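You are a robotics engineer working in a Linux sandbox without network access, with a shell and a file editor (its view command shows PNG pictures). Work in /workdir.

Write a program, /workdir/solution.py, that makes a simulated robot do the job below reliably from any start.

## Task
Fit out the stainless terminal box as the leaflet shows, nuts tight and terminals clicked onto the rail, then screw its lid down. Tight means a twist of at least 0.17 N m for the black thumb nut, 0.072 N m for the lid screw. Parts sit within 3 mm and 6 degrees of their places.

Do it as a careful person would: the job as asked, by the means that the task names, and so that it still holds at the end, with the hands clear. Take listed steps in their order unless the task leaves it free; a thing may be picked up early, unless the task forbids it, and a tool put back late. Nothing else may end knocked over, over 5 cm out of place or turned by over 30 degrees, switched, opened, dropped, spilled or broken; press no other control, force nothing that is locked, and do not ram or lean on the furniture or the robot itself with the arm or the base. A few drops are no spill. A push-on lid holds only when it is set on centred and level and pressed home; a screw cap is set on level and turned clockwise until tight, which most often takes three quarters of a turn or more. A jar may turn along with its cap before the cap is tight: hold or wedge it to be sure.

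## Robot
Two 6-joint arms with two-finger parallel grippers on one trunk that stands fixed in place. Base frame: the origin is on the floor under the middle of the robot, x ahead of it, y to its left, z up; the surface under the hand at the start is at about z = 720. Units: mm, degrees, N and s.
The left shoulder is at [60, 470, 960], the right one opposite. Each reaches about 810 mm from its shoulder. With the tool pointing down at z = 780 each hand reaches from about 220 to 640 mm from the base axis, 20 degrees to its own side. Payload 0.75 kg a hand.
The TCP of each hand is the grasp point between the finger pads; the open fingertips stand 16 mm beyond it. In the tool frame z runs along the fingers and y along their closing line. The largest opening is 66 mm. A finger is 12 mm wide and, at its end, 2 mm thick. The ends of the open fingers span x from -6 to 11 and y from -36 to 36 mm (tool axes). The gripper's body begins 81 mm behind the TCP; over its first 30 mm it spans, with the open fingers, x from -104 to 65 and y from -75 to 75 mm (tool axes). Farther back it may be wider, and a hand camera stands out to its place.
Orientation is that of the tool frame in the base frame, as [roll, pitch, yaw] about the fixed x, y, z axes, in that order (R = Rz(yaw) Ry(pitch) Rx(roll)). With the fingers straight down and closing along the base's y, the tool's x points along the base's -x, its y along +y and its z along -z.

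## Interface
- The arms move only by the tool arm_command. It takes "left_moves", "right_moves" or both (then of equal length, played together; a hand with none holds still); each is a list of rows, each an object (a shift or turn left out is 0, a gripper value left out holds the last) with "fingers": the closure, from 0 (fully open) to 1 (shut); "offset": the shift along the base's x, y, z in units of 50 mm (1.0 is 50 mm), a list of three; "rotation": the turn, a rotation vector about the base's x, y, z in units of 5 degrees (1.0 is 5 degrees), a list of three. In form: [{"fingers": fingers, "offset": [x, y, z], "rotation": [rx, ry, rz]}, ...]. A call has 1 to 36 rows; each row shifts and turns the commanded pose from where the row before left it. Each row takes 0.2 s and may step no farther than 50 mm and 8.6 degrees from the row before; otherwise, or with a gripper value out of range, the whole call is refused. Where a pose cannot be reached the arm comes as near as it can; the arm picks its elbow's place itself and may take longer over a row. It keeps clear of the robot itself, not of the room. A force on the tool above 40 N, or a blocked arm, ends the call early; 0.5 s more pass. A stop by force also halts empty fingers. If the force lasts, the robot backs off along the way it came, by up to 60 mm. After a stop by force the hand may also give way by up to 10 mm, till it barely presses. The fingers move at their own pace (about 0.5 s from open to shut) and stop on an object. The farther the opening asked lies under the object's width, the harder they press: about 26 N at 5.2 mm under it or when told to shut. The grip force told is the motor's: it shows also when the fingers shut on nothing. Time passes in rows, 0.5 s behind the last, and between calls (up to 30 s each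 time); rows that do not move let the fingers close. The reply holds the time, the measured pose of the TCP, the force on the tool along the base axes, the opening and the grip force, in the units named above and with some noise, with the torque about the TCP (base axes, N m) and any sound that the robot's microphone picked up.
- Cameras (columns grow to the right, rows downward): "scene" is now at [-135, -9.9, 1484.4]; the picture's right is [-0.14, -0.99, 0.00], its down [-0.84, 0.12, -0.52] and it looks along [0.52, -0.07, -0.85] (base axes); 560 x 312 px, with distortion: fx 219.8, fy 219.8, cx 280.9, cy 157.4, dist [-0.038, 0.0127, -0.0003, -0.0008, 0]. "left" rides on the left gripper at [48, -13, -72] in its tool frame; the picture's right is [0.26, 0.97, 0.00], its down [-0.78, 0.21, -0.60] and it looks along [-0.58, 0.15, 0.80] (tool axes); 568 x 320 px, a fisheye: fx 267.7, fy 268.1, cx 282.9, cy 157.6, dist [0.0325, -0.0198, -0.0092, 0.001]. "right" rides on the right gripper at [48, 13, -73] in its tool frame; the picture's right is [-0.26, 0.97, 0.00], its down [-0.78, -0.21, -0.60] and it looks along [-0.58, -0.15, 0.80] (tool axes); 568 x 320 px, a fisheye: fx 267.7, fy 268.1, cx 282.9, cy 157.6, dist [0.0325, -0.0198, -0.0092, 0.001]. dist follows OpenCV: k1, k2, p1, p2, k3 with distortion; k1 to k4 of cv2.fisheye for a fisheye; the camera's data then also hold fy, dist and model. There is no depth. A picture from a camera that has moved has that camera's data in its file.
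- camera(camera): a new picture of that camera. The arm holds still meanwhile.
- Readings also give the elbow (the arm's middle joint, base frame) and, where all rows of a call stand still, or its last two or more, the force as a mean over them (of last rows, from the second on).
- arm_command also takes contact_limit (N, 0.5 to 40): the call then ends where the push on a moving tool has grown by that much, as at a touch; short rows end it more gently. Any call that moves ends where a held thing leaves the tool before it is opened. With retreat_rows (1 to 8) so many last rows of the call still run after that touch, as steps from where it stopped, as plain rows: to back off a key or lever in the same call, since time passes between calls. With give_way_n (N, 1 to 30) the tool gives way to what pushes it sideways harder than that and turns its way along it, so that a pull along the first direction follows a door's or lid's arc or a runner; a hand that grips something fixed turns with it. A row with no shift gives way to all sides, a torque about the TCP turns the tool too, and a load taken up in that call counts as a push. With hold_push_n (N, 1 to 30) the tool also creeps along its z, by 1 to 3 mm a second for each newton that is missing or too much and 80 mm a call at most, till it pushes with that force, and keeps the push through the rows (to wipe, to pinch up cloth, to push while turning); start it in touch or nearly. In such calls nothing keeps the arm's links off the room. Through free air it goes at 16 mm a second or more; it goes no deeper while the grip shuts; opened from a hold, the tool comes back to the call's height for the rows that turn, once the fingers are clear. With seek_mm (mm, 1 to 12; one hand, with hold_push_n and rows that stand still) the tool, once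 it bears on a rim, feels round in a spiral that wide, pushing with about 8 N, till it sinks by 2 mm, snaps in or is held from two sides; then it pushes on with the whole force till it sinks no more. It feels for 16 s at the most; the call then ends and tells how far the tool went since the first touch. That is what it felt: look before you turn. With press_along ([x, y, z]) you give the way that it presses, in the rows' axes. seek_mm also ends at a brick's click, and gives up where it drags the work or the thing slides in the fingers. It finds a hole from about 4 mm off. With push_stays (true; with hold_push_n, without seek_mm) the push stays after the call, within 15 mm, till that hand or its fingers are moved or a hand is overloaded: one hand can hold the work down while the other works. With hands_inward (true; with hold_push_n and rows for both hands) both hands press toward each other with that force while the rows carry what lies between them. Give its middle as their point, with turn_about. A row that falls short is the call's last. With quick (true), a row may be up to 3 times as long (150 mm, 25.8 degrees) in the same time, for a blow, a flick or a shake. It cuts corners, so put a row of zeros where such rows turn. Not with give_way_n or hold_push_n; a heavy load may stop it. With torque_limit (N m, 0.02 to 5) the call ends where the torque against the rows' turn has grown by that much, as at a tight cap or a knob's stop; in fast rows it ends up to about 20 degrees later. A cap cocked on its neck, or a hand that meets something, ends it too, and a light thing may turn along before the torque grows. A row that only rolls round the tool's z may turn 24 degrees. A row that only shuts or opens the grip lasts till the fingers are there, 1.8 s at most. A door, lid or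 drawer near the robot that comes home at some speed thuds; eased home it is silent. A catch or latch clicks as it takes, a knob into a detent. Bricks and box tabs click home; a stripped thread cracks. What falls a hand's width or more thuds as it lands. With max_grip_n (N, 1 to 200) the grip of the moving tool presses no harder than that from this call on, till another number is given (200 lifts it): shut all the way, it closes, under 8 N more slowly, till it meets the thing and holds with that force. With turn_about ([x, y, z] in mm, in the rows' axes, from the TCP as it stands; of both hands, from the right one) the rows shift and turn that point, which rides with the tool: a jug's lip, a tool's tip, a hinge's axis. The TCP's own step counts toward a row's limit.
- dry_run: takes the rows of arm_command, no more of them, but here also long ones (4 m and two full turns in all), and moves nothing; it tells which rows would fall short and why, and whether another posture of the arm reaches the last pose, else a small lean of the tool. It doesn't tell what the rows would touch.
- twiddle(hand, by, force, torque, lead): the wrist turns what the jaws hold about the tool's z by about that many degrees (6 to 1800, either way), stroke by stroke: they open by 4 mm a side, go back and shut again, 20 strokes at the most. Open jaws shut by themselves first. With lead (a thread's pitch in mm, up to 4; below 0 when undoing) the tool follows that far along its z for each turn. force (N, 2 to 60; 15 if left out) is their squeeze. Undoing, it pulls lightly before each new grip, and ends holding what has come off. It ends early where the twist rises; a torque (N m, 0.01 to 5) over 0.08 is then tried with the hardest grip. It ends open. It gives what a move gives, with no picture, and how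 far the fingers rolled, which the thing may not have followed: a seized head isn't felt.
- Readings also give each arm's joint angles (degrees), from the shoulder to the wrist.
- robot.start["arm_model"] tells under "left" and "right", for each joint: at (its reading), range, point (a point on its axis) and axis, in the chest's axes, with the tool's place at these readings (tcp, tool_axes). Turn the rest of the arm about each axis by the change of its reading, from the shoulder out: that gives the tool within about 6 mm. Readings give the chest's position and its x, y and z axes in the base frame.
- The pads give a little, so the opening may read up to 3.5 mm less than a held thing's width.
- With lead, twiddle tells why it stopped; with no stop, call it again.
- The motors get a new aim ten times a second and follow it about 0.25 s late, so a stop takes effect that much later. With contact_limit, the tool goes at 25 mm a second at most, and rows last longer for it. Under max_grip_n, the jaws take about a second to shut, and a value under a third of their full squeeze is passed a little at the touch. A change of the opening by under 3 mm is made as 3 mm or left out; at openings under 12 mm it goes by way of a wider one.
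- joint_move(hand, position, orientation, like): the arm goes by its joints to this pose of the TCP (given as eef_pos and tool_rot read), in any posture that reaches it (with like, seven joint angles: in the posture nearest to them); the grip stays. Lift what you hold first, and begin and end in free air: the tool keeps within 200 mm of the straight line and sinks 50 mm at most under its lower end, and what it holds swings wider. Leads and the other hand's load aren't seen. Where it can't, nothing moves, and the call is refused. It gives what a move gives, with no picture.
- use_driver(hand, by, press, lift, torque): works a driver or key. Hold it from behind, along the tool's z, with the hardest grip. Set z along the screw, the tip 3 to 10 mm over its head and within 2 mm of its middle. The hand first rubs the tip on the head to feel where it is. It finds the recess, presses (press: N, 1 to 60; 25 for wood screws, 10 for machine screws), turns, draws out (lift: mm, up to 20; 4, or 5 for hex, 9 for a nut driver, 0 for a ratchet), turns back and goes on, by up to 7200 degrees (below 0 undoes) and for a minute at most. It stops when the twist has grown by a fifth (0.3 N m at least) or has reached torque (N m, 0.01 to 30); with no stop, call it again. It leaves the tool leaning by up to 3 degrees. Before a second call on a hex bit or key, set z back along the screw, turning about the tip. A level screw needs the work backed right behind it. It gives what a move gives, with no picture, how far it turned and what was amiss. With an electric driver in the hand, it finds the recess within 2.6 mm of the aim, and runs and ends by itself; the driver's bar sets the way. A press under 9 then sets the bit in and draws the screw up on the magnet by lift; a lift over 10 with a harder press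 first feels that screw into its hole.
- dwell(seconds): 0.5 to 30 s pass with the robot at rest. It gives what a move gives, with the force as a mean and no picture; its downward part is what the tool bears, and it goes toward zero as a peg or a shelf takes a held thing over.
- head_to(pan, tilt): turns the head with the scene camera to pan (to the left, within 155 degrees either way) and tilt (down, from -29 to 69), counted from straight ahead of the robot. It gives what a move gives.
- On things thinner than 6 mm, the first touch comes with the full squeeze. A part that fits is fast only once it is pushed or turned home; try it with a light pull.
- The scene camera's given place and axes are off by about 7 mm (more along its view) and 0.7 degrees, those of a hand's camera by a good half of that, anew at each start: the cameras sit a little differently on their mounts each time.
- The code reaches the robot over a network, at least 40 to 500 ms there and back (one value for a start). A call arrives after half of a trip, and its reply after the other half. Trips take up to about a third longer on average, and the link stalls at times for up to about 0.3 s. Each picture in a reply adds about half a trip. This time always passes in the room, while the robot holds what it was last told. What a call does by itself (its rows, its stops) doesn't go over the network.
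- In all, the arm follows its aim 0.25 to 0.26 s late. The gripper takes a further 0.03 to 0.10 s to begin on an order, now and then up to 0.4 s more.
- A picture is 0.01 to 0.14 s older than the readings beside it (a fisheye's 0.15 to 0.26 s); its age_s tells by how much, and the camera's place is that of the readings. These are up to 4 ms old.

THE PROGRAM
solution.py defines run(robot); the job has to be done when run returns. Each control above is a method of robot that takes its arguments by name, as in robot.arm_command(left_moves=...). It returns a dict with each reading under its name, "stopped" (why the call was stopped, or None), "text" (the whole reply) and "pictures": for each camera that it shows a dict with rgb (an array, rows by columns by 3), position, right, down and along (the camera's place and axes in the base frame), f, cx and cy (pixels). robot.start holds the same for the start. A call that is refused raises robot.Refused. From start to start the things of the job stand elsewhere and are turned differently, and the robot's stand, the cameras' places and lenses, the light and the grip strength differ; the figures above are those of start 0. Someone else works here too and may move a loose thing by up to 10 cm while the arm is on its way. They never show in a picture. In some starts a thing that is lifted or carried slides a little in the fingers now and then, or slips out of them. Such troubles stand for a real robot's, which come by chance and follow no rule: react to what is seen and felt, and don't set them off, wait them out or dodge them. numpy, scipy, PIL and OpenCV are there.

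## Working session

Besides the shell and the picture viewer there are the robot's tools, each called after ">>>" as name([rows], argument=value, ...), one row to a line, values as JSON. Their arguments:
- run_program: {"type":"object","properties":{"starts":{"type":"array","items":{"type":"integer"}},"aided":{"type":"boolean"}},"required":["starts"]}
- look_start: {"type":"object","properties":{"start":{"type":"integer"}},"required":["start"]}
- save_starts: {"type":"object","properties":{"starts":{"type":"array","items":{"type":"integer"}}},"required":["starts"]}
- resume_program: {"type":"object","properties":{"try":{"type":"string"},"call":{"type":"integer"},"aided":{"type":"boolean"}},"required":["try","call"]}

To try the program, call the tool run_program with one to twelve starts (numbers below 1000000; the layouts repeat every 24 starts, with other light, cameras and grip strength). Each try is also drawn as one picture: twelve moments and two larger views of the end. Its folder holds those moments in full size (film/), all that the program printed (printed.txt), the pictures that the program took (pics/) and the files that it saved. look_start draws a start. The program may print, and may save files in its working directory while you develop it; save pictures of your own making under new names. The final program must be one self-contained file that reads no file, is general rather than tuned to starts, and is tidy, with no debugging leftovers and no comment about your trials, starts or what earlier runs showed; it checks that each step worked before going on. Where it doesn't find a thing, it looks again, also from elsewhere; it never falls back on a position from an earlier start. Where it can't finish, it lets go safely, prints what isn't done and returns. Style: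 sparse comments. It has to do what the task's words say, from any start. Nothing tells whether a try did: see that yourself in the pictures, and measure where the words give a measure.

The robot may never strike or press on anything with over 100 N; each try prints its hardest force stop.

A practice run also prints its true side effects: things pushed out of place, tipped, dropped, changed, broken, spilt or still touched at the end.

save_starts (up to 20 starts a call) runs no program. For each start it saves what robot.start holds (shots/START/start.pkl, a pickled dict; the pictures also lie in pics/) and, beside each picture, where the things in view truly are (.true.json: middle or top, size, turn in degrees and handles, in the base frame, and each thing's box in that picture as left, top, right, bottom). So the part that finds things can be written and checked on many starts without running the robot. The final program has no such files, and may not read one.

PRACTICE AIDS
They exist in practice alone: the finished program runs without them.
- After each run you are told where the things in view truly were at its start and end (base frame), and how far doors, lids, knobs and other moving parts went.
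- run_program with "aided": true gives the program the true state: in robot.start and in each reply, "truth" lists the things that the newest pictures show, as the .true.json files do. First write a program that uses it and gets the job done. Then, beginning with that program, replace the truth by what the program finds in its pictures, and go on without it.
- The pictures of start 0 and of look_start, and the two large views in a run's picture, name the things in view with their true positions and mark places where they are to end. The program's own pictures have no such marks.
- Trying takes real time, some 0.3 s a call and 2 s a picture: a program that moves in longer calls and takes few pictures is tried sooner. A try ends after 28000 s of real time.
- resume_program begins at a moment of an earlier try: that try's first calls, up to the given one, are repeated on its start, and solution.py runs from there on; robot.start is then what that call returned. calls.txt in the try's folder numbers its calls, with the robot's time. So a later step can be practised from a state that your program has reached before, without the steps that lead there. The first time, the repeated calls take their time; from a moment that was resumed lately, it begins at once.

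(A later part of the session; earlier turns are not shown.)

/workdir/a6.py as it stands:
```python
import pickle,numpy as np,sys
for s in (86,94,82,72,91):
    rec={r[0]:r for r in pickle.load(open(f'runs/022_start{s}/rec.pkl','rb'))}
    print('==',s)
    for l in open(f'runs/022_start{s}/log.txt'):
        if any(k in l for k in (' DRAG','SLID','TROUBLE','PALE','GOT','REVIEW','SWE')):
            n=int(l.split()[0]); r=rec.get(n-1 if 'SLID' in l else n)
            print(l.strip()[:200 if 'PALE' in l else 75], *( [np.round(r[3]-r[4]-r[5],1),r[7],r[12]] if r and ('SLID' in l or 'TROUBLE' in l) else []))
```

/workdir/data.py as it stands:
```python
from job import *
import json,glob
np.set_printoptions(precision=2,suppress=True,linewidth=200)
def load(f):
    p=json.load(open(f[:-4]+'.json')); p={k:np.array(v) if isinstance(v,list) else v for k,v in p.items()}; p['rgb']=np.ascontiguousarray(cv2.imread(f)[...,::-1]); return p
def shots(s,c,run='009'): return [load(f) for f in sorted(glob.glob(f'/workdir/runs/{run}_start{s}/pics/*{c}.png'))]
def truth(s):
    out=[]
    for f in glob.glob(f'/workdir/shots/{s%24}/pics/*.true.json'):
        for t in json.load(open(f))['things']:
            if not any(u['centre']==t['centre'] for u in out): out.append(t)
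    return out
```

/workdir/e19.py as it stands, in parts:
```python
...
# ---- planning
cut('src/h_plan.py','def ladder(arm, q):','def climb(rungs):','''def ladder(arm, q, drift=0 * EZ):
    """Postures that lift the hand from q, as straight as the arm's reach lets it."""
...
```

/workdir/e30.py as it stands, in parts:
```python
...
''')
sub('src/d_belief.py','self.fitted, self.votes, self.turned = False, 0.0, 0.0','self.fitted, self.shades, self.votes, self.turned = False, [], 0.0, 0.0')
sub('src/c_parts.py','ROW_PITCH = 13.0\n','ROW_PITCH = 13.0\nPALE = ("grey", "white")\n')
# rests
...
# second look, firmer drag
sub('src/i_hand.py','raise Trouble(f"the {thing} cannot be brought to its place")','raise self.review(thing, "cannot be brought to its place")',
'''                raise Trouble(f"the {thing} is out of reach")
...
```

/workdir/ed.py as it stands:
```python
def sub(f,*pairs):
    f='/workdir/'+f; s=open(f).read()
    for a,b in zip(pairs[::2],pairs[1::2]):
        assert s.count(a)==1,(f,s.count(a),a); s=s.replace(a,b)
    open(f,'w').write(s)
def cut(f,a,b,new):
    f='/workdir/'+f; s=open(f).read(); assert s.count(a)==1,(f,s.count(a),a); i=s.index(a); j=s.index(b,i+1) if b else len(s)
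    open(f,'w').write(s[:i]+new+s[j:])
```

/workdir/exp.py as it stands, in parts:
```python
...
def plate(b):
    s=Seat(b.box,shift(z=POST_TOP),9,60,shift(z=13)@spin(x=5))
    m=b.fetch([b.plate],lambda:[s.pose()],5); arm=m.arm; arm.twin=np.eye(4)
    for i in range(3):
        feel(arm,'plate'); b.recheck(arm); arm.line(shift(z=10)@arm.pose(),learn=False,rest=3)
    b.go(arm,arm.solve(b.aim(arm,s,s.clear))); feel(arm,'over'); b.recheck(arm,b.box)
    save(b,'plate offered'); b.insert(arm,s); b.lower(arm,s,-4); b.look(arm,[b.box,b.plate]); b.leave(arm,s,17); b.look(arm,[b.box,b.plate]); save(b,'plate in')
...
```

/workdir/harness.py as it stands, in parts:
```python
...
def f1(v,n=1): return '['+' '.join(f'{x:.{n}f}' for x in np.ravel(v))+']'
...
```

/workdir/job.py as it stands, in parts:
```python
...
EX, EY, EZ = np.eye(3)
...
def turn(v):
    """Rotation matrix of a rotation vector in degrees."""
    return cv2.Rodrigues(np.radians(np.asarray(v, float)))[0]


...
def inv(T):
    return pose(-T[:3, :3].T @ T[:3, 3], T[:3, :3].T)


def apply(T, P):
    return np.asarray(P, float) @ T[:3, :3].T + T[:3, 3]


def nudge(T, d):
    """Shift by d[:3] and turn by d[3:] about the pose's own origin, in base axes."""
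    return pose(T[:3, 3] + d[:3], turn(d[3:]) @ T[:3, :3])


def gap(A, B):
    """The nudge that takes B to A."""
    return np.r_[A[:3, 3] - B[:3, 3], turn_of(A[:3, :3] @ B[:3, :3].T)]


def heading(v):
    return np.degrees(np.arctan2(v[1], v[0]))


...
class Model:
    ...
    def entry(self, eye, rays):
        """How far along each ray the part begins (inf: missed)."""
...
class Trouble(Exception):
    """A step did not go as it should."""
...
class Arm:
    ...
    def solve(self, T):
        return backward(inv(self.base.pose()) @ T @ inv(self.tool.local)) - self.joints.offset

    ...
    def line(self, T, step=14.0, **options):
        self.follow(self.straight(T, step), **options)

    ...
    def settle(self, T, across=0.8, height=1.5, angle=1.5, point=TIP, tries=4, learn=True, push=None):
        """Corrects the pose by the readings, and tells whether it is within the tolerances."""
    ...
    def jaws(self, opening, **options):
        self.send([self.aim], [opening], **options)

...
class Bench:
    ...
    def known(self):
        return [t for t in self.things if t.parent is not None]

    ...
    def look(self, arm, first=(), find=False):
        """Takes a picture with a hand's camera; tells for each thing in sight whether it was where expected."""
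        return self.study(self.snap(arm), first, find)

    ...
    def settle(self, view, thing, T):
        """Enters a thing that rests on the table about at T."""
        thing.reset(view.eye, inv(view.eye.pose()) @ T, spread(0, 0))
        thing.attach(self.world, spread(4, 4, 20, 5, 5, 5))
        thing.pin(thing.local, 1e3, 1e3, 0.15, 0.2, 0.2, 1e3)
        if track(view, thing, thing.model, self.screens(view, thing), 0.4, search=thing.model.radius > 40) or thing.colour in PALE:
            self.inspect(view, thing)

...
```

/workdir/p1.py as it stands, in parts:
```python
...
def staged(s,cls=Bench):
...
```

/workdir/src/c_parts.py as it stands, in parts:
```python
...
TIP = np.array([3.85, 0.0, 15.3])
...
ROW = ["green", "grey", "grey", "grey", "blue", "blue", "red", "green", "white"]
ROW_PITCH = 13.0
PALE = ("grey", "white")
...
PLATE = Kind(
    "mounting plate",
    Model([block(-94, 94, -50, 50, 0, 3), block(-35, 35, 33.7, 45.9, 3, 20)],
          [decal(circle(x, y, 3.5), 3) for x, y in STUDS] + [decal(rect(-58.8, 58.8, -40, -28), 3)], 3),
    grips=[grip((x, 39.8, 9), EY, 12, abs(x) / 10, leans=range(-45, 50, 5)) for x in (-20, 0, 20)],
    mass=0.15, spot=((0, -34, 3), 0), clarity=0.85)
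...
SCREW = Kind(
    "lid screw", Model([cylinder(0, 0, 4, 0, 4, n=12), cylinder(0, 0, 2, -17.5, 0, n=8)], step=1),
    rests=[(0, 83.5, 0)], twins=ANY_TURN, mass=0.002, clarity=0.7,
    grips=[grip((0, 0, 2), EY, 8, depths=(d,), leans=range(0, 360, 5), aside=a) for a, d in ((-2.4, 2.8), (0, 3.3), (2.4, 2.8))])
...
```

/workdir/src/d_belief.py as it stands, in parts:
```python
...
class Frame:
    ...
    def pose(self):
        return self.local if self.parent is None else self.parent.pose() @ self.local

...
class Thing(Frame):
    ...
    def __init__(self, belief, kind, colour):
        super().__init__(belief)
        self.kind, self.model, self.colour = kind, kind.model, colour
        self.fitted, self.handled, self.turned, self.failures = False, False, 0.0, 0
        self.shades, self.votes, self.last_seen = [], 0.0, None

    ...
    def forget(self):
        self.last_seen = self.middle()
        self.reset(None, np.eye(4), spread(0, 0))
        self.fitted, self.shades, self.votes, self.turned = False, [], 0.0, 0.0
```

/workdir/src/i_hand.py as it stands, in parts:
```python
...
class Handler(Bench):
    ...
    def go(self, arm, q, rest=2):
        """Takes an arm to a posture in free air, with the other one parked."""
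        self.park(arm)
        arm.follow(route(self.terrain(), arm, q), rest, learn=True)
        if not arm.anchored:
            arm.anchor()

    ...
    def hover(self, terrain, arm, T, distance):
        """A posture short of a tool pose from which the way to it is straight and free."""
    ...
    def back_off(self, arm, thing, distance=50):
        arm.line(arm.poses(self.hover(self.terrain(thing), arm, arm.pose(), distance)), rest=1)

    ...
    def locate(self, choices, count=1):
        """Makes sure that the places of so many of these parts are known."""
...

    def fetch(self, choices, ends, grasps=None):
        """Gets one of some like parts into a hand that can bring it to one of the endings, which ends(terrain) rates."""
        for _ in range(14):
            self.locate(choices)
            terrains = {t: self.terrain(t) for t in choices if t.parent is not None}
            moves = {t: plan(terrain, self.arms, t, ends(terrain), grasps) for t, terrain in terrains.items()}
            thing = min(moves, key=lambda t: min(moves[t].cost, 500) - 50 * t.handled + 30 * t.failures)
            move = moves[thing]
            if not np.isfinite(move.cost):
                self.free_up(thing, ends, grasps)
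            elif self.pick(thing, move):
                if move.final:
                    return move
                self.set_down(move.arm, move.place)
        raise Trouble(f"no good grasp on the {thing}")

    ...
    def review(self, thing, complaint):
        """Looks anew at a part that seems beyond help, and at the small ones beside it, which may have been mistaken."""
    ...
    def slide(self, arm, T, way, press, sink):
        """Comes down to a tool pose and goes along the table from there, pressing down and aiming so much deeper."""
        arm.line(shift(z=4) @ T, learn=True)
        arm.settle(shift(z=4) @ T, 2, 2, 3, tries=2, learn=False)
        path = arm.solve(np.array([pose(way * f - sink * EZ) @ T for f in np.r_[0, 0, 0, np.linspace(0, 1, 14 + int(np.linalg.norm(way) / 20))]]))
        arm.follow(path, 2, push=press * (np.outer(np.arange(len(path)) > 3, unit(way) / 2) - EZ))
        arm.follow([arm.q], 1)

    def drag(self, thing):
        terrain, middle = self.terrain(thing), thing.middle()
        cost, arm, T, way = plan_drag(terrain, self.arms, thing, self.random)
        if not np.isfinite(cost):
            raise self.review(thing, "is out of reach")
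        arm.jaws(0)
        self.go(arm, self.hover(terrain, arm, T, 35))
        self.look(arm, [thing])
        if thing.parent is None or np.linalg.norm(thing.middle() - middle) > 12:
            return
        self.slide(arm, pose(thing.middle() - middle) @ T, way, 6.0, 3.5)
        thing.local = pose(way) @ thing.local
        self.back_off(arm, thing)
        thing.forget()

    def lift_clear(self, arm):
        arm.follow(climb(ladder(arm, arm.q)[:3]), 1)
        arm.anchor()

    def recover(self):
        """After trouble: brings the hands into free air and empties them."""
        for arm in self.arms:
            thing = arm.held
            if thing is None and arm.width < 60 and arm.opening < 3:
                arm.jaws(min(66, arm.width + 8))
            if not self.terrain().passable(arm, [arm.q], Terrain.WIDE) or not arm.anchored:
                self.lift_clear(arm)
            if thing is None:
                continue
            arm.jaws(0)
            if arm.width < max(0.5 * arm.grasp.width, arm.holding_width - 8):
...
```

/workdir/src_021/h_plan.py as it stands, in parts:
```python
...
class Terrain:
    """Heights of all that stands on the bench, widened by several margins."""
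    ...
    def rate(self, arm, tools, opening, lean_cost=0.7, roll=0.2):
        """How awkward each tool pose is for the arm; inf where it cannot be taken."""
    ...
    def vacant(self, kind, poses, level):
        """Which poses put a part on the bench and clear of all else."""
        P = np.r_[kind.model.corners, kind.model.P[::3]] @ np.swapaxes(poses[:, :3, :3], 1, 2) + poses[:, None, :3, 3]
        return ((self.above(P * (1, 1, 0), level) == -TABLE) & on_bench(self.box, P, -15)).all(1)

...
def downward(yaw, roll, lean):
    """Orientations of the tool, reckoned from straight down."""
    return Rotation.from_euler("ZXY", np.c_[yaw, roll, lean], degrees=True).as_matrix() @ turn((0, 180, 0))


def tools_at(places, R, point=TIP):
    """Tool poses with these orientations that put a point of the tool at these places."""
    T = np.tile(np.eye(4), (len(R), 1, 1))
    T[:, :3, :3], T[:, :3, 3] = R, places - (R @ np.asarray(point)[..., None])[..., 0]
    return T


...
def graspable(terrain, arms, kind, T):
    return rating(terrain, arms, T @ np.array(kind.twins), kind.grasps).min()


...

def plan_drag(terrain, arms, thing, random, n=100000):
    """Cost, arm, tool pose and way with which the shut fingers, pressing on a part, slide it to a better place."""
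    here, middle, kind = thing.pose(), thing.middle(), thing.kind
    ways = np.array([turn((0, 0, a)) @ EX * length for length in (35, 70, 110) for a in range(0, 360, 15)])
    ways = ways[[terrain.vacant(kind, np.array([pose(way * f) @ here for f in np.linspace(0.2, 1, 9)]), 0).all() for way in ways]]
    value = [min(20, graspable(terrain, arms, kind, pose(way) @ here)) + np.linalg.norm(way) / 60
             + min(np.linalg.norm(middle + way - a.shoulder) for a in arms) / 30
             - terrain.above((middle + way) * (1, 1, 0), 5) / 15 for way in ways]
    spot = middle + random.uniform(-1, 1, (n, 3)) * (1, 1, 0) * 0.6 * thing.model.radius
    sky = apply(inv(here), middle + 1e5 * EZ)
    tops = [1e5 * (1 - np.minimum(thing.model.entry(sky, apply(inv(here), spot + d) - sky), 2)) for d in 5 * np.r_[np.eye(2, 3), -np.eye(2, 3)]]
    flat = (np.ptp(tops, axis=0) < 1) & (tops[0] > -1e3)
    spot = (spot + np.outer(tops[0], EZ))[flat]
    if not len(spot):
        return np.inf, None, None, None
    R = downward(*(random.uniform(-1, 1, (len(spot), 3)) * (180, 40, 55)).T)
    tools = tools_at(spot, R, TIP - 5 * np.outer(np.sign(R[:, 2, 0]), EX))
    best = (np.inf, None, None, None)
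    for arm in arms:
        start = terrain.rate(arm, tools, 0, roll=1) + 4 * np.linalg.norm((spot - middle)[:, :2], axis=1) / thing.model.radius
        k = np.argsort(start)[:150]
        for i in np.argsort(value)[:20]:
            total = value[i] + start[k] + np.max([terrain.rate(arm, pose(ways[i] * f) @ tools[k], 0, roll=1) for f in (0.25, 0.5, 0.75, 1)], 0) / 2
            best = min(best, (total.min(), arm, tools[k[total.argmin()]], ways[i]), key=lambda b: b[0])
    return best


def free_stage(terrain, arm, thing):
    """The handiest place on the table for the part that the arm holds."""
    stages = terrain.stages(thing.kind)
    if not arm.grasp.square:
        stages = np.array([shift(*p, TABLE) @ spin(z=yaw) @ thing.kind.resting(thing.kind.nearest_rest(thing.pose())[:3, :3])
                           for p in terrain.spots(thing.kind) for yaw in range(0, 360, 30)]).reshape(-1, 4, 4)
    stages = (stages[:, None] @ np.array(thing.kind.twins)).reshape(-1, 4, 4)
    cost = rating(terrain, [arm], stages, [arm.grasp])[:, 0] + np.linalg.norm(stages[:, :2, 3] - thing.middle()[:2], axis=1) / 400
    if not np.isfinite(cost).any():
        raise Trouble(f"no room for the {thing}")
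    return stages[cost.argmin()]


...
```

```bash
cd /workdir && cat p1.py | head -60; cat smoke.py; python - <<'E'
import dev
for s in (14,22):
    for t in dev.truth(s):
        if 'plate' in t['name'] or 'rail' in t['name'] or 'case' in t['name']: print(s,t['name'],t['centre'],t.get('yaw'))
E
ls runs | grep 022; python a6.py 022 2>/dev/null | cut -c1-220 | head -50
```

```text
from dev import *
import sys
BOXES={0:(465,-50),1:(465,-100),2:(415,-100),5:(515,50),8:(465,-50),9:(465,-50),13:(565,-100),15:(515,-100),23:(515,-100),16:(415,100),17:(415,0),22:(415,0),21:(515,-50)}
BOXES.update({k:(465,50) for k in (3,4,6,7,10,12)}); BOXES.update({k:(465,0) for k in (11,14,18,19,20)})
LEAF=pickle.load(open('/workdir/leaf.pkl','rb'))
import os; BIG=os.environ.get('BIG')
def staged(s,cls=Bench):
    b=cls(Fake(s)); x,y=BOXES[s%24]; Z=spread(0,0)
    b.box.reset(b.world,shift(x,y,TABLE)@spin(z=-90),Z); b.leaflet.reset(b.world,shift(x,y,0)@LEAF.get(s%24,shift(240,0,TABLE)),Z)
    b.strip.reset(b.world,shift(x+80,y-265,TABLE)@spin(z=-90),Z); b.stand.reset(b.world,shift(x,y-385,TABLE),Z)
    for t in truth(s):
        n=NAME.get(t['name'],t['name']); c=[u for u in b.parts if str(u)==n and u.parent is None]
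        if c:
            u=c[0]; rest=u.kind.rests[1 if u.kind is TERMINAL and t['tilt']<45 else 0]
            u.reset(b.world,shift(*t['centre'][:2],TABLE)@spin(z=t['yaw'])@rest,Z)
    return b
def seats(b):
    yield b.plate,shift(z=22)@spin(x=7)
    yield b.rail,shift(z=12)
    for n,(x,y) in zip(b.nuts,STUDS): yield n,shift(x,y,13.5)
    for i,t in enumerate(b.terminals): yield t,shift(-52+13*i,0,22)
    for e,x in zip(b.entries,NOTCHES): yield e,shift(x,-76.25,39.5)
    yield b.lid,shift(z=64.5)
if __name__=='__main__':
  for s in map(int,sys.argv[1:]):
    b=staged(s); t0=time.time(); out=[]
    for th,L in seats(b):
        if th.parent is None: continue
        if BIG and th.kind.mass<.05: th.local=b.box.pose()@L; continue
        goals=[b.box.pose()@L@w for w in th.kind.twins]; txt=''
        for n in range(4):
            ter=Terrain([t for t in b.known() if t is not th],b.box)
            m=plan(ter,b.arms,th,goals,5)
            if not np.isfinite(m.cost): txt+='FAIL'+str(th.middle()[:2].round()); break
            A=th.pose()@m.twin@m.grasp.tool; P=goals[m.place] if m.final else m.place; B=P@m.grasp.tool
            txt+=(f'[{m.cost:.0f}]' if n==0 else '')+f"{m.arm.side[0].upper()}{'' if m.grasp.square else '*'}{np.degrees(np.arcsin(A[2,0])):.0f}>{np.degrees(np.arcsin(B[2,0])):.0f} "
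            th.local=P
            if m.final: break
        th.local=goals[0] if th is not b.plate else b.box.pose()@shift(z=9)
        if "FAIL" in txt or "*" in txt or th.kind.mass>.05: out.append(str(th)[:3]+txt.strip())
    print(s,round(time.time()-t0),' | '.join(out),flush=True)
# runs the whole flow on an ideal arm, without pictures
from p1 import *
import collections
W=[None]; S=pickle.load(open('screws.pkl','rb')); VERB=os.environ.get('V')
def send(a,aims,openings,**k):
    aims=np.array(aims)
    if not np.isfinite(aims).all(): raise Trouble('out of reach')
    a.rows(aims,openings); a.opening=openings[-1]; a.aim=aims[-1]; q=a.aim-a.sag(a.aim); q=a.aim-a.sag(q); d=q-a.q
    a.joints.set(a.q+np.sign(d)*np.maximum(np.abs(d)-a.lag[:,1],0)*(np.abs(d)>0)); a.width=max(a.opening,W[0] or 0) if a.opening==0 else a.opening
    if a.held is not None and a.held.kind is TERMINAL and B.pressing: a.sounds+='snap'
    if 'torque_limit' in k: raise Trouble('torque')
job.resemblance=lambda *a:1; Arm.send=send; Arm.anchor=lambda a:setattr(a,'anchored',True); Arm.learn=lambda *a:None
class Dry(Job):
    pressing=False
    def glance(s,*a): pass
    def gauge(s,a): pass
    def snap(s,a): return None
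    def discover(s,*a): pass
    class view:
        silhouette=staticmethod(lambda *a:np.ones(1))
    def look(s,arm,first=(),*a,**k): return collections.defaultdict(lambda:True,{t:True for t in s.things})
    def pick(s,t,m): W[0]=m.grasp.width; VERB and print('   pick',t,t.middle().round(),m.arm.side,round(m.cost),m.grasp.square,m.final); return Job.pick(s,t,m)
    def screw_down(s,f,l,g,*a): W[0]=g[0].width; Job.screw_down(s,f,l,g,1,*a[1:])
    def press(s,*a): s.pressing=True; Job.press(s,*a); s.pressing=False
    def survey(s): pass
    def drag(s,t):
        Job.drag(s,t); print('  dragged',t); s.locate([t])
    def locate(s,c,n=1):
        for t in c:
            if t.parent is None and t.last_seen is not None: t.reset(s.world,shift(*(t.last_seen-apply(s.was,t.model.middle))[:2])@s.was,spread(0,0)); t.last_seen=None
        if not any(t.parent for t in c): raise Trouble('none '+str(c[0]))
    def sweep(s,t,l):
        was=t.pose(); p=t.middle(); Job.sweep(s,t,l); s.was=was; VERB and print('   time',time.time()-t0); print('  swept',t,p.round(),t.last_seen); s.locate([t])
    def free_up(s,t,*a): s.was=t.pose(); Job.free_up(s,t,*a)
    def check(s,*a): pass
    def set_down(s,a,p):
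        t=a.held; f=t.forget; t.forget=lambda:None; Job.set_down(s,a,p); del t.forget
for s in map(int,sys.argv[1:]):
    B=staged(s,Dry); B.robot.Refused=KeyError; t0=time.time(); x,y=BOXES[s]
    real=[T for T in (SCREW.nearest_rest(B.box.pose()@T) for T in S.get(s,[])) if min(u.model.depth(apply(inv(u.pose()),T[None,:3,3]))[0] for u in B.known())>7]
    for t,T in zip(B.screws,real): t.reset(B.world,T,spread(0,0))
    for t,(dx,dy,a) in zip(B.screws[len(real):4],((120,-240,10),(125,-290,100),(40,-230,200),(40,-300,300),(130,-200,50))): t.reset(B.world,shift(x+dx,y+dy,TABLE)@spin(z=a)@SCREW.rests[0],spread(0,0))
    for a in B.arms: a.joints.set(a.home.copy()); a.aim=a.q+a.sag(a.q)
    if os.environ.get('FREE'): B.free_screws(); print(s,time.time()-t0); continue
    B.work(); print(s,time.time()-t0,flush=True)
14 mounting plate [269.0, 423.0, 730.0] 97.0
14 terminal rail [285.0, 45.0, 737.0] -90.0
22 mounting plate [249.0, 375.0, 730.0] 102.0
22 terminal rail [246.0, 121.0, 737.0] -129.0
022_start72
022_start77
022_start80
022_start82
022_start86
022_start87
022_start88
022_start91
022_start94
== 86
53 195 PALE [('grey', '[341 -259 726]', '[0.30 0.33 0.28]'), ('white', '[444 -189 726]', '[0.70 0.69]'), ('grey', '[283 -373 726]', '[0.31 0.29 0.32 0.23 0.23]'), ('grey', '[607 -344 726]', '[0.25 0.2
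53 195  DRAG mounting plate [268 429 730]
59 211 TROUBLE in slide : stopped in row 7 (left hand): the force on the to [-15.5   7.7 -16.6  -7.5   5.6 -10.5] [2.4, 0.6, 3.7] 24
62 215  DRAG mounting plate [268 429 730]
68 226 TROUBLE in slide : stopped in row 14 (left hand): the force on the t [ 2.5  2.2 -4.5  0.8 -2.   0.6] [-1.7, 2.0, 12.7] 20
71 230  DRAG mounting plate [268 428 730]
76 244 TROUBLE in slide : stopped in row 14 (left hand): the force on the t [ 1.4  2.5 -5.   0.7 -1.6 -0.4] [0.7, -1.6, 3.1] 20
79 247  DRAG mounting plate [268 429 730]
84 256 TROUBLE in slide : stopped in row 7 (left hand): the force on the to [ 2.8  3.8 -7.1  1.   1.   1.7] [-0.4, -0.8, 3.6] 20
87 259  DRAG mounting plate [268 429 730]
93 275  SLID [35 0 0] [-12.7 -1.0 1.5 0.2 2.4 0.1] [ 0.8  1.4 -1.8  0.2 -2.4  0.3] [-15.6, 0.4, 26.9] 20
94 277  DRAGGED mounting plate to [303 429 730]
96 280  DRAG mounting plate [286 428 730]
102 295 TROUBLE in slide : stopped in row 8 (left hand): the force on the t [-3.9  3.9 -6.1 -1.8  0.7 -2.4] [0.0, 0.6, 6.7] 20
105 299  DRAG mounting plate [286 428 730]
110 308 TROUBLE in slide : stopped in row 8 (left hand): the force on the t [-3.6  4.  -6.6 -1.8  1.1 -1.9] [-0.3, 0.3, 6.4] 20
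113 312  DRAG mounting plate [286 428 730]
118 325 TROUBLE in slide : stopped in row 10 (left hand): the force on the  [-3.2  3.4 -5.7 -2.6 -0.1 -1.7] [-0.6, -0.1, 9.0] 20
121 329  DRAG mounting plate [286 428 730]
126 341 TROUBLE in slide : stopped in row 8 (left hand): the force on the t [-3.7  4.1 -6.8 -2.1  0.8 -2.7] [-0.5, 2.0, 10.3] 20
== 94
42 158 PALE [('grey', '[278 -384 726]', '[0.29 0.32 0.27]'), ('grey', '[574 -372 726]', '[0.16 0.20 0.18 0.23 0.14]'), ('grey', '[221 -496 726]', '[0.18 0.16 0.33]'), ('white', '[204 -44 726]', '[0.64
42 158  DRAG mounting plate [246 377 730]
49 183 TROUBLE in slide : stopped in row 18 (left hand): the force on the t [ 5.2  2.2 -2.5  3.9 -1.2  1.4] [-0.2, 0.5, 2.4] 22
52 187  DRAG mounting plate [246 376 730]
58 204  SLID [49 49 0] [-3.0 -4.2 -3.0 -0.7 0.3 -0.3] [ 1.4  0.9 -0.9  1.4 -0.5 -0.3] [-6.7, -5.0, 14.9] 22
59 206  DRAGGED mounting plate to [296 426 730]
== 82
50 189 PALE [('grey', '[301 -291 726]', '[0.33 0.35 0.32]'), ('grey', '[542 -336 726]', '[0.28 0.26 0.20]'), ('grey', '[456 -453 726]', '[0.25]'), ('white', '[592 -19 726]', '[0.58 0.55 0.48]')]
50 189  DRAG white terminal [592 -19 726]
58 216  SLID [18 -68 0] [2.3 0.6 0.6 0.6 -0.3 0.2] [-1.5  0.7  1.4 -1.  -0.1  0.1] [4.6, 6.0, 6.9] 22
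59 218  DRAGGED white terminal to [611 -87 726]
87 288 GOT white terminal
252 665 TROUBLE in line : stopped in row 3 (left hand): the force on the to [-0.5  3.2 -0.8  0.5 -3.1  0.8] [1.9, 1.5, 4.8] 3
== 72
45 163 PALE [('white', '[281 -524 726]', '[0.59 0.51]'), ('grey', '[280 -165 726]', '[0.27 0.28 0.28 0.25]'), ('grey', '[298 -257 726]', '[0.29 0.32]'), ('grey', '[211 -549 726]', '[0.24]')]
52 179 GOT cable entry
61 198  DRAG cable entry [613 11 737]
70 226  SLID [28 106 0] [-2.0 14.1 -21.9 0.9 1.1 0.7] [ 0.8 -0.4 -0.2  0.3  0.8 -0.3] [8.5, -4.8, -2.2] 24
71 228  DRAGGED cable entry to [641 117 737]
130 361 GOT cable entry
== 91
49 180 PALE [('grey', '[423 -164 726]', '[0.32 0.19 0.28 0.24]'), ('grey', '[325 -353 726]', '[0.31 0.31 0.25]'), ('grey', '[386 -455 726]', '[0.24 0.20]'), ('white', '[308 -534 726]', '[0.49 0.60]')]
49 180  DRAG blue terminal [592 -100 726]
55 204  SLID [-0 -110 0] [1.5 2.2 1.6 0.7 -0.7 -0.3] [-1.6  1.   0.7 -0.6  0.9 -0.5] [5.6, 6.3, 6.0] 24
56 206  DRAGGED blue terminal to [592 -210 726]
66 223 GOT blue terminal
```

```bash
cd /workdir && cp -r src src_022 && cat > e1.py <<'E'
from ed import *
cut('src/h_plan.py','def plan_drag(','def free_stage(','''def top_presses(thing, random, n=100000):
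    """Tool poses in which the shut fingers press on a flat top of a part, their costs, and the opening."""
    inward, middle = inv(thing.pose()), thing.middle()
    spot = middle + random.uniform(-1, 1, (n, 3)) * (1, 1, 0) * 0.6 * thing.model.radius
    sky = apply(inward, middle + 1e5 * EZ)
    tops = [1e5 * (1 - np.minimum(thing.model.entry(sky, apply(inward, spot + d) - sky), 2)) for d in 5 * np.r_[np.eye(2, 3), -np.eye(2, 3)]]
    spot = (spot + np.outer(tops[0], EZ))[(np.ptp(tops, axis=0) < 1) & (tops[0] > -1e3)]
    if not len(spot):
        raise Trouble(f"the {thing} has no flat top to press on")
    R = downward(*(random.uniform(-1, 1, (len(spot), 3)) * (180, 40, 55)).T)
    return tools_at(spot, R, TIP - 5 * np.outer(np.sign(R[:, 2, 0]), EX)), 4 * np.linalg.norm((spot - middle)[:, :2], axis=1) / thing.model.radius, 0


def bar_pinches(plate, random, n=20000):
    """The same for slanting pinches of the plate's bar."""
    x, roll, lean = (random.uniform(-1, 1, (n, 3)) * (20, 32, 40)).T
    R = downward(heading(plate.pose()[:3, 0]) + 180 * random.integers(2, size=n), roll, lean)
    return tools_at(apply(plate.pose(), np.outer(x, EX) + (0, BAR, 11)) + np.outer(4 * np.abs(R[:, 2, 0]), EZ), R), np.abs(roll) / 8 + np.abs(x) / 20, 25


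def plan_drag(terrain, arms, thing, random):
    """Cost, arm, tool pose, opening and way with which the fingers slide a part to a better place."""
    here, middle, kind = thing.pose(), thing.middle(), thing.kind
    ways = np.array([turn((0, 0, a)) @ EX * length for length in (35, 70, 110) for a in range(0, 360, 15)])
    ways = ways[[terrain.vacant(kind, np.array([pose(way * f) @ here for f in np.linspace(0.2, 1, 9)]), 0).all() for way in ways]]
    value = [min(20, graspable(terrain, arms, kind, pose(way) @ here)) + np.linalg.norm(way) / 60
             + min(np.linalg.norm(middle + way - a.shoulder) for a in arms) / 30
             - terrain.above((middle + way) * (1, 1, 0), 5) / 15 for way in ways]
    best = (np.inf, None, None, None, None)
    for holds in (bar_pinches, top_presses)[kind is not PLATE:]:
        tools, extra, opening = holds(thing, random)
        for arm in arms:
            start = terrain.rate(arm, tools, opening, roll=1) + extra
            k = np.argsort(start)[:150]
            for i in np.argsort(value)[:20]:
                total = value[i] + start[k] + np.max([terrain.rate(arm, pose(ways[i] * f) @ tools[k], opening, roll=1) for f in (0.25, 0.5, 0.75, 1)], 0) / 2
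                best = min(best, (total.min(), arm, tools[k[total.argmin()]], opening, ways[i]), key=lambda b: b[0])
        if np.isfinite(best[0]):
            break
    return best


''')
cut('src/i_hand.py','    def drag(self, thing):','    def lift_clear(','''    def drag(self, thing):
        terrain, middle = self.terrain(thing), thing.middle()
        cost, arm, T, opening, way = plan_drag(terrain, self.arms, thing, self.random)
        if not np.isfinite(cost):
            raise self.review(thing, "is out of reach")
        arm.jaws(opening)
        self.go(arm, self.hover(terrain, arm, T, 35))
        self.look(arm, [thing])
        if thing.parent is None or np.linalg.norm(thing.middle() - middle) > 12:
            return
        T = pose(thing.middle() - middle) @ T
        if opening:
            self.tow(arm, T, way)
        else:
            # a folded arm is stiff and would press too hard
            self.slide(arm, T, way, 6.0, np.clip(np.linalg.norm((T[:3, 3] - arm.shoulder)[:2]) / 100 - 2.5, 0.5, 3.5))
        thing.local = pose(way) @ thing.local
        self.back_off(arm, thing)
        thing.forget()

    def tow(self, arm, T, way):
        opening, above = arm.opening, nudge(T, 0.4 * gap(arm.pose(), T))
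        arm.line(above, learn=True)
        arm.settle(above, 1.5, 2.5, 2, tries=3)
        arm.line(T, 8)
        arm.jaws(0)
        arm.line(pose(way + 2 * EZ) @ T, 7)
        arm.jaws(opening)

''')
sub('src/i_hand.py','''        for _ in range(14):
            self.locate(choices)
''','''        for _ in range(14):
            self.account()
            self.locate(choices)
''','''    def fetch(self, choices''','''    def account(self):
        """Looks once for each larger part that has gone missing, so that nothing is set down on it."""
        for thing in self.parts:
            if thing.parent is None and thing.kind is not SCREW and not thing.sought:
                thing.sought = True
                with suppress(Trouble):
                    self.locate([thing])

    def fetch(self, choices''')
sub('src/d_belief.py','''self.fitted, self.handled, self.turned, self.failures = False, False, 0.0, 0''','''self.fitted, self.handled, self.sought, self.turned, self.failures = False, False, False, 0.0, 0''',
'''self.fitted, self.shades, self.votes, self.turned = False, [], 0.0, 0.0''','''self.fitted, self.sought, self.shades, self.votes, self.turned = False, False, [], 0.0, 0.0''')
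sub('src/c_parts.py','''ROW_PITCH = 13.0''','''ROW_PITCH, BAR = 13.0, 39.8''')
E
python e1.py && sed -i 's/grip((x, 39.8, 9)/grip((x, BAR, 9)/' src/c_parts.py && sh build.sh && cat > t2.py <<'E'
from p1 import *
from harness import f1
for s in (14,22):
    b=staged(s); th=b.plate
    for seed in range(3):
        t=time.time(); ter=Terrain([u for u in b.known() if u is not th],b.box)
        c,arm,T,o,way=plan_drag(ter,b.arms,th,np.random.default_rng(seed))
        print(s,round(c,1),arm.side,o,f1(way,0),'roll',f1(np.degrees(np.arcsin(T[2,1])),0),'lean',f1(np.degrees(np.arcsin(T[2,0])),0),f1(arm.solve(T),0),f1(arm.solve(pose(way)@T),0),'after',graspable(ter,b.arms,PLATE,pose(way)@th.pose()),f1(apply(inv(th.pose())@T,TIP)),round(time.time()-t,1))
E
python t2.py
```

```text
14 67.4 left 25 [35 0 0] roll [-24] lean [15] [-22 26 135 4 48 61] [-20 29 128 6 52 62] after 3.4861112 [-0.7 39.8 12.0] 1.9
14 67.4 left 25 [35 0 0] roll [-26] lean [6] [-15 24 137 -4 45 74] [-13 27 130 -3 49 74] after 3.4861112 [-0.4 39.8 11.4] 1.8
14 67.5 left 25 [35 0 0] roll [-26] lean [3] [-12 24 138 -6 44 78] [-11 27 131 -5 48 78] after 3.4861112 [2.8 39.8 11.2] 1.7
22 68.6 left 25 [49 49 0] roll [-31] lean [11] [-29 30 129 -11 54 62] [-17 32 123 -3 58 67] after 2.2444444 [-16.8 39.8 11.8] 1.0
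22 68.6 left 25 [49 49 0] roll [-31] lean [11] [-28 30 129 -12 54 63] [-17 32 123 -4 58 68] after 2.2444444 [-17.3 39.8 11.7] 1.0
22 68.6 left 25 [49 49 0] roll [-31] lean [6] [-25 28 132 -16 51 68] [-14 31 125 -8 56 72] after 2.2444444 [-17.3 39.8 11.4] 0.9
```

```bash
cd /workdir && ls runs/022_start82; head -c 1500 runs/022_start82/calls.txt; ls runs/022_start82/pics | head; ls runs/022_start82/pics | wc -l; ls -la runs/022_start82; df -h /workdir | tail -1; cat exp8.py exp9.py; cat src/a_geom.py | head -30
```

```text
calls.txt
film
film.png
log.txt
ov
pics
printed.txt
rec.pkl
solution.py
state_114.pkl
state_140.pkl
state_187.pkl
state_271.pkl
state_50.pkl
1 5.2 s arm_command
2 6.3 s joint_move
3 10.4 s arm_command
4 11.6 s joint_move
5 13.1 s head_to
6 13.5 s camera
7 21.4 s arm_command
8 21.8 s camera
9 28.5 s arm_command
10 28.9 s camera
11 36.7 s arm_command
12 37.1 s camera
13 45.4 s arm_command
14 51.4 s arm_command
15 51.8 s camera
16 57.3 s arm_command
17 57.8 s camera
18 62.8 s arm_command
19 63.2 s camera
20 68.6 s arm_command
21 69.0 s camera
22 79.9 s arm_command
23 80.4 s camera
24 93.0 s arm_command
25 93.5 s camera
26 101.4 s arm_command
27 109.5 s arm_command
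28 109.8 s camera
29 114.3 s arm_command
30 114.8 s camera
31 123.5 s arm_command
32 129.0 s arm_command
33 129.5 s camera
34 137.0 s arm_command
35 141.8 s arm_command
36 142.2 s camera
37 148.0 s arm_command
38 151.3 s arm_command
39 151.7 s camera
40 156.4 s arm_command
41 164.6 s arm_command
42 165.9 s arm_command
43 166.3 s camera
44 172.1 s arm_command
45 172.5 s camera
46 176.7 s arm_command
47 177.1 s camera
48 185.8 s arm_command
49 189.4 s arm_command
50 189.8 s camera
51 197.2 s arm_command
52 203.5 s arm_command
53 204.0 s camera
54 206.7 s arm_command
55 207.8 s arm_command
56 209.0 s arm_command
57 214.3 s arm_command
58 215.7 s arm_command
59 217.8 s arm_command
60 222.7 s arm_command
61 223.1 s camera
62 229.6 s arm_command
63 230.0 s camera
64 242.5 s arm_command
65 246.1 s arm_command
66 246.6 s camera
67 249.1 s arm_command
68 250.8 s arm_command
69 252.4 s arm_command
70 253.6 s arm_command
71 254.8 s arm_command
72 261.1 s arm_command
7000_left.json
000_left.png
000_right.json
000_right.png
000_scene.json
000_scene.png
008_scene.json
008_scene.png
011_left.json
011_left.png
124
total 5380
drwxr-xr-x   5 agent agent    4096 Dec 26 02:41 .
drwxr-xr-x 100 agent agent    4096 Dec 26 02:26 ..
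-rw-r--r--   1 agent agent    6067 Jan  1  1970 calls.txt
drwxr-xr-x   2 agent agent    4096 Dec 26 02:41 film
-rw-r--r--   1 agent agent 1347082 Jan  1  1970 film.png
-rw-r--r--   1 agent agent   24496 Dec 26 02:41 log.txt
drwxr-xr-x   2 agent agent    4096 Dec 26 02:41 ov
drwxr-xr-x   2 agent agent    4096 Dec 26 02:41 pics
-rw-r--r--   1 agent agent     240 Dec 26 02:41 printed.txt
-rw-r--r--   1 agent agent   96341 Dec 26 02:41 rec.pkl
-rw-r--r--   1 agent agent     121 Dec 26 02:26 solution.py
-rw-r--r--   1 agent agent  798241 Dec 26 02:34 state_114.pkl
-rw-r--r--   1 agent agent  798243 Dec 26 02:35 state_140.pkl
-rw-r--r--   1 agent agent  798470 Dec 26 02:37 state_187.pkl
-rw-r--r--   1 agent agent  799271 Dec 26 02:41 state_271.pkl
-rw-r--r--   1 agent agent  797425 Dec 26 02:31 state_50.pkl
/dev/vda        252G  4.9G   77G   7% /
from harness import *
import harness
def task(b,n):
    b.work(); say('WORK ENDED',sum(t.fitted for t in b.parts))
    if sum(t.fitted for t in b.screws)==4 and n%2==0:
        ter=b.terrain(b.lid); m=plan(ter,b.arms,b.lid,endings(ter,b.arms,LID,[b.lid.pose()])); arm=m.arm; T=b.lid.pose()@m.twin@m.grasp.tool
        arm.opening=m.grasp.opening; b.go(arm,b.hover(ter,arm,T,40)); b.look(arm,[b.box]); arm.line(T); arm.settle(T); arm.jaws(0); q=arm.q; z=arm.pose()[2,3]; out=[]
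        try:
            for F in (2,4,7,10): arm.follow([q],3,push=F*EZ); out.append(round(arm.pose()[2,3]-z,1))
            arm.follow([q],3,push=-3*EZ)
        except Trouble as e: out.append(str(e))
        say('PULL',arm.width,out); arm.jaws(m.grasp.opening); b.lift_clear(arm); b.park()
from harness import *
import harness
def task(b,n):
    L=n%24; b.attempt(b.survey)
    def grab(ch):
        def f():
            m=b.fetch(ch(),lambda ter: endings(ter,b.arms,ch()[0].kind,ter.stages(ch()[0].kind,3))); say('GOT',m.arm.held); m.arm.held.fitted=True; b.set_down(m.arm,free_stage(b.terrain(),m.arm,m.arm.held))
        return f
    say('PALE',[(t.colour,f1(t.middle(),0),f1(t.shades,2)) for t in b.terminals if t.colour in PALE])
    if L==0:
        for _ in range(2): b.attempt(grab(lambda:b.loose(b.entries)),3)
    if L==10: b.attempt(grab(lambda:b.loose(b.terminals,'white')),3)
    if L==19: b.attempt(grab(lambda:[min(b.loose(b.terminals,'blue'),key=lambda t:np.linalg.norm(t.middle()[:2]-(595,-98)))]),3)
    b.attempt(b.fit_plate); b.attempt(b.fit_rail)
    for i in range(9): b.attempt(partial(b.fit_terminal,i))
from contextlib import suppress
from copy import copy
from functools import cached_property, lru_cache, partial
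from itertools import product

import cv2
import numpy as np
from scipy import ndimage
from scipy.spatial import ConvexHull
from scipy.spatial.transform import Rotation

TABLE = 720.0
EX, EY, EZ = np.eye(3)


# ---------------------------------------------------------------- poses

def unit(v):
    v = np.asarray(v, float)
    return v / np.maximum(np.linalg.norm(v, axis=-1, keepdims=True), 1e-12)


def turn(v):
    """Rotation matrix of a rotation vector in degrees."""
    return cv2.Rodrigues(np.radians(np.asarray(v, float)))[0]


def turn_of(R):
    return Rotation.from_matrix(R).as_rotvec(degrees=True)
```

```bash
cd /workdir && cat runs/021_start*/printed.txt | grep "^calls"; grep -h "TROUBLE" runs/02[0-2]_start*/log.txt | sed 's/^[0-9]* [0-9]* //; s/[0-9.]\+/N/g' | cut -c1-110 | sort | uniq -c | sort -rn | head -40; grep -H "TEXT" runs/0*_start*/log.txt | grep -i "left the\|slip\|thud" | cut -c1-200 | head -40
```

```text
calls 1758 pics 254 robot 3622s real 5741s cpu 394s
calls 1565 pics 216 robot 3448s real 5409s cpu 379s
calls 1814 pics 206 robot 3458s real 5751s cpu 339s
calls 1613 pics 232 robot 3515s real 5584s cpu 383s
calls 928 pics 193 robot 2279s real 3239s cpu 386s
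calls 1587 pics 249 robot 3304s real 5080s cpu 381s
calls 2139 pics 224 robot 4360s real 6301s cpu 362s
calls 948 pics 137 robot 1845s real 2838s cpu 252s
calls 271 pics 34 robot 720s real 1286s cpu 176s
calls 1577 pics 237 robot 3375s real 5220s cpu 417s
calls 1781 pics 254 robot 3506s real 5989s cpu 403s
calls 544 pics 123 robot 1439s real 1870s cpu 372s
     16 TROUBLE in fit_terminal : the grey terminal does not click onto the rail
     10 TROUBLE in lift_clear : stopped in row N (left hand): the force on the tool passed its limit at N N (the readi
      9 TROUBLE in slide : stopped in row N (left hand): the force on the tool passed its limit at N N (the readings a
      8 TROUBLE in fetch : the thumb nut cannot be brought to its place
      8 TROUBLE in drag : the rail is out of reach
      5 TROUBLE in drag : the grey terminal is out of reach
      3 TROUBLE in fetch : no good grasp on the mounting plate
      2 TROUBLE in go : stopped in row N (right hand): the held thing left the tool; the commanded pose is now the mea
      2 TROUBLE in go : stopped in row N (left hand): the held thing left the tool; the commanded pose is now the meas
      1 TROUBLE in tighten_screw : the fingers do not get hold of the lid screw
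      1 TROUBLE in tighten_nut : the fingers do not get hold of the thumb nut
      1 TROUBLE in start_screw : the lid screw does not go in
      1 TROUBLE in pick : the fingers missed the grey terminal
      1 TROUBLE in locate : no lid screw is to be seen
      1 TROUBLE in line : stopped in row N (left hand): the force on the tool passed its limit at N N (the readings ar
      1 TROUBLE in insert : the mounting plate does not go in
      1 TROUBLE in gauge : the lid screw lies badly in the fingers
      1 TROUBLE in fit_terminal : the green terminal does not click onto the rail
runs/011_start7/log.txt:  62    177   TEXT arm_command stopped in row 1 (left hand): the held thing left the tool; the commanded pose is now the measured one left joints allow a turn about the tool's 
runs/017_start16/log.txt:193 697   TEXT arm_command stopped in row 11 (left hand): the held thing left the tool; the commanded pose is now the measured one stopped in row 11 (left hand): the held thin
runs/017_start16/log.txt:210 742   TEXT arm_command stopped in row 22 (left hand): the held thing left the tool; the commanded pose is now the measured one stopped in row 22 (left hand): the held thin
runs/017_start17/log.txt:214 634   TEXT arm_command stopped in row 24 (left hand): the held thing left the tool; the commanded pose is now the measured one stopped in row 24 (left hand): the held thin
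runs/017_start9/log.txt:238 722   TEXT arm_command stopped in row 14 (left hand): the held thing left the tool; the commanded pose is now the measured one stopped in row 14 (left hand): the held thing
runs/017_start9/log.txt:247 739   TEXT arm_command stopped in row 17 (left hand): the held thing left the tool; the commanded pose is now the measured one stopped in row 17 (left hand): the held thing
runs/018_start13/log.txt:245 747   TEXT arm_command stopped in row 11 (right hand): the held thing left the tool; the commanded pose is now the measured one stopped in row 11 (right hand): the held th
runs/019_start33/log.txt:281 623   TEXT arm_command stopped in row 5 (left hand): the held thing left the tool; the commanded pose is now the measured one stopped in row 5 (left hand): the held thing 
runs/019_start43/log.txt:279 645   TEXT arm_command stopped in row 7 (left hand): the held thing left the tool; the commanded pose is now the measured one stopped in row 7 (left hand): the held thing 
runs/020_start28/log.txt:155 776   TEXT arm_command stopped in row 3 (left hand): the held thing left the tool; the commanded pose is now the measured one stopped in row 3 (left hand): the held thing 
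runs/021_start50/log.txt:59 197   TEXT arm_command stopped in row 9 (right hand): the held thing left the tool; the commanded pose is now the measured one stopped in row 9 (right hand): the held thing
runs/021_start50/log.txt:1311 2742   TEXT arm_command stopped in row 11 (left hand): the held thing left the tool; the commanded pose is now the measured one stopped in row 11 (left hand): the held th
runs/021_start53/log.txt:1710 3223   TEXT arm_command stopped in row 8 (right hand): the held thing left the tool; the commanded pose is now the measured one stopped in row 8 (right hand): the held th
runs/021_start56/log.txt:210 665   TEXT arm_command stopped in row 15 (left hand): the held thing left the tool; the commanded pose is now the measured one stopped in row 15 (left hand): the held thin
runs/021_start56/log.txt:228 695   TEXT arm_command stopped in row 6 (left hand): the held thing left the tool; the commanded pose is now the measured one stopped in row 6 (left hand): the held thing 
runs/021_start61/log.txt:361 864   TEXT arm_command stopped in row 4 (right hand): the held thing left the tool; the commanded pose is now the measured one stopped in row 4 (right hand): the held thin
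runs/021_start61/log.txt:389 917   TEXT arm_command stopped in row 4 (right hand): the held thing left the tool; the commanded pose is now the measured one stopped in row 4 (right hand): the held thin
runs/021_start61/log.txt:442 1027   TEXT arm_command stopped in row 2 (right hand): the held thing left the tool; the commanded pose is now the measured one stopped in row 2 (right hand): the held thi
runs/021_start61/log.txt:1933 3912   TEXT arm_command stopped in row 9 (left hand): the held thing left the tool; the commanded pose is now the measured one stopped in row 9 (left hand): the held thin
runs/021_start67/log.txt:1185 2425   TEXT arm_command stopped in row 5 (right hand): the held thing left the tool; the commanded pose is now the measured one stopped in row 5 (right hand): the held th
```

```bash
cd /workdir && (V=1 timeout 280 python smoke.py 14 2>&1 | tail -30)
```

```text
   pick grey terminal [ 300. -290.  726.] right 16 True False
   pick grey terminal [ 300. -290.  736.] right 5 True True
   pick blue terminal [441. 166. 726.] left 22 True False
   pick blue terminal [370. 280. 726.] left 15 True False
   pick blue terminal [440. 210. 736.] left 5 True True
   pick blue terminal [ 607. -281.  726.] right 21 True False
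   pick blue terminal [ 300. -290.  726.] right 15 True True
   pick red terminal [237. -23. 726.] right 21 True False
   pick red terminal [ 300. -290.  726.] right 15 True False
   pick red terminal [ 300. -290.  736.] right 3 True True
   pick green terminal [ 608. -194.  726.] right 21 True False
   pick green terminal [ 300. -290.  726.] right 15 True False
   pick green terminal [ 300. -290.  736.] right 3 True True
   pick white terminal [ 438. -196.  726.] right 20 True False
   pick white terminal [ 300. -290.  726.] right 15 True False
   pick white terminal [ 300. -290.  736.] right 3 True True
   pick cable entry [ 327. -187.  737.] right 1 True True
   pick cable entry [ 286. -113.  737.] right 0 True True
   pick lid [502. 427. 738.] left 1 True True
   pick lid screw [ 424. -463.  723.] right 17 True False
   pick lid screw [300. 140. 723.] left 7 True True
   pick lid screw [ 499. -298.  723.] right 17 True False
   pick lid screw [ 370. -200.  723.] right 7 True True
   pick lid screw [ 596. -122.  723.] right 6 False False
   pick lid screw [299.  -0. 723.] right 12 True False
   pick lid screw [ 300. -140.  723.] right 7 True True
   pick lid screw [ 643. -286.  723.] right 5 False False
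   pick lid screw [300.   0. 723.] right 11 True True
The box is fitted out and closed.
14 99.01615691184998
```

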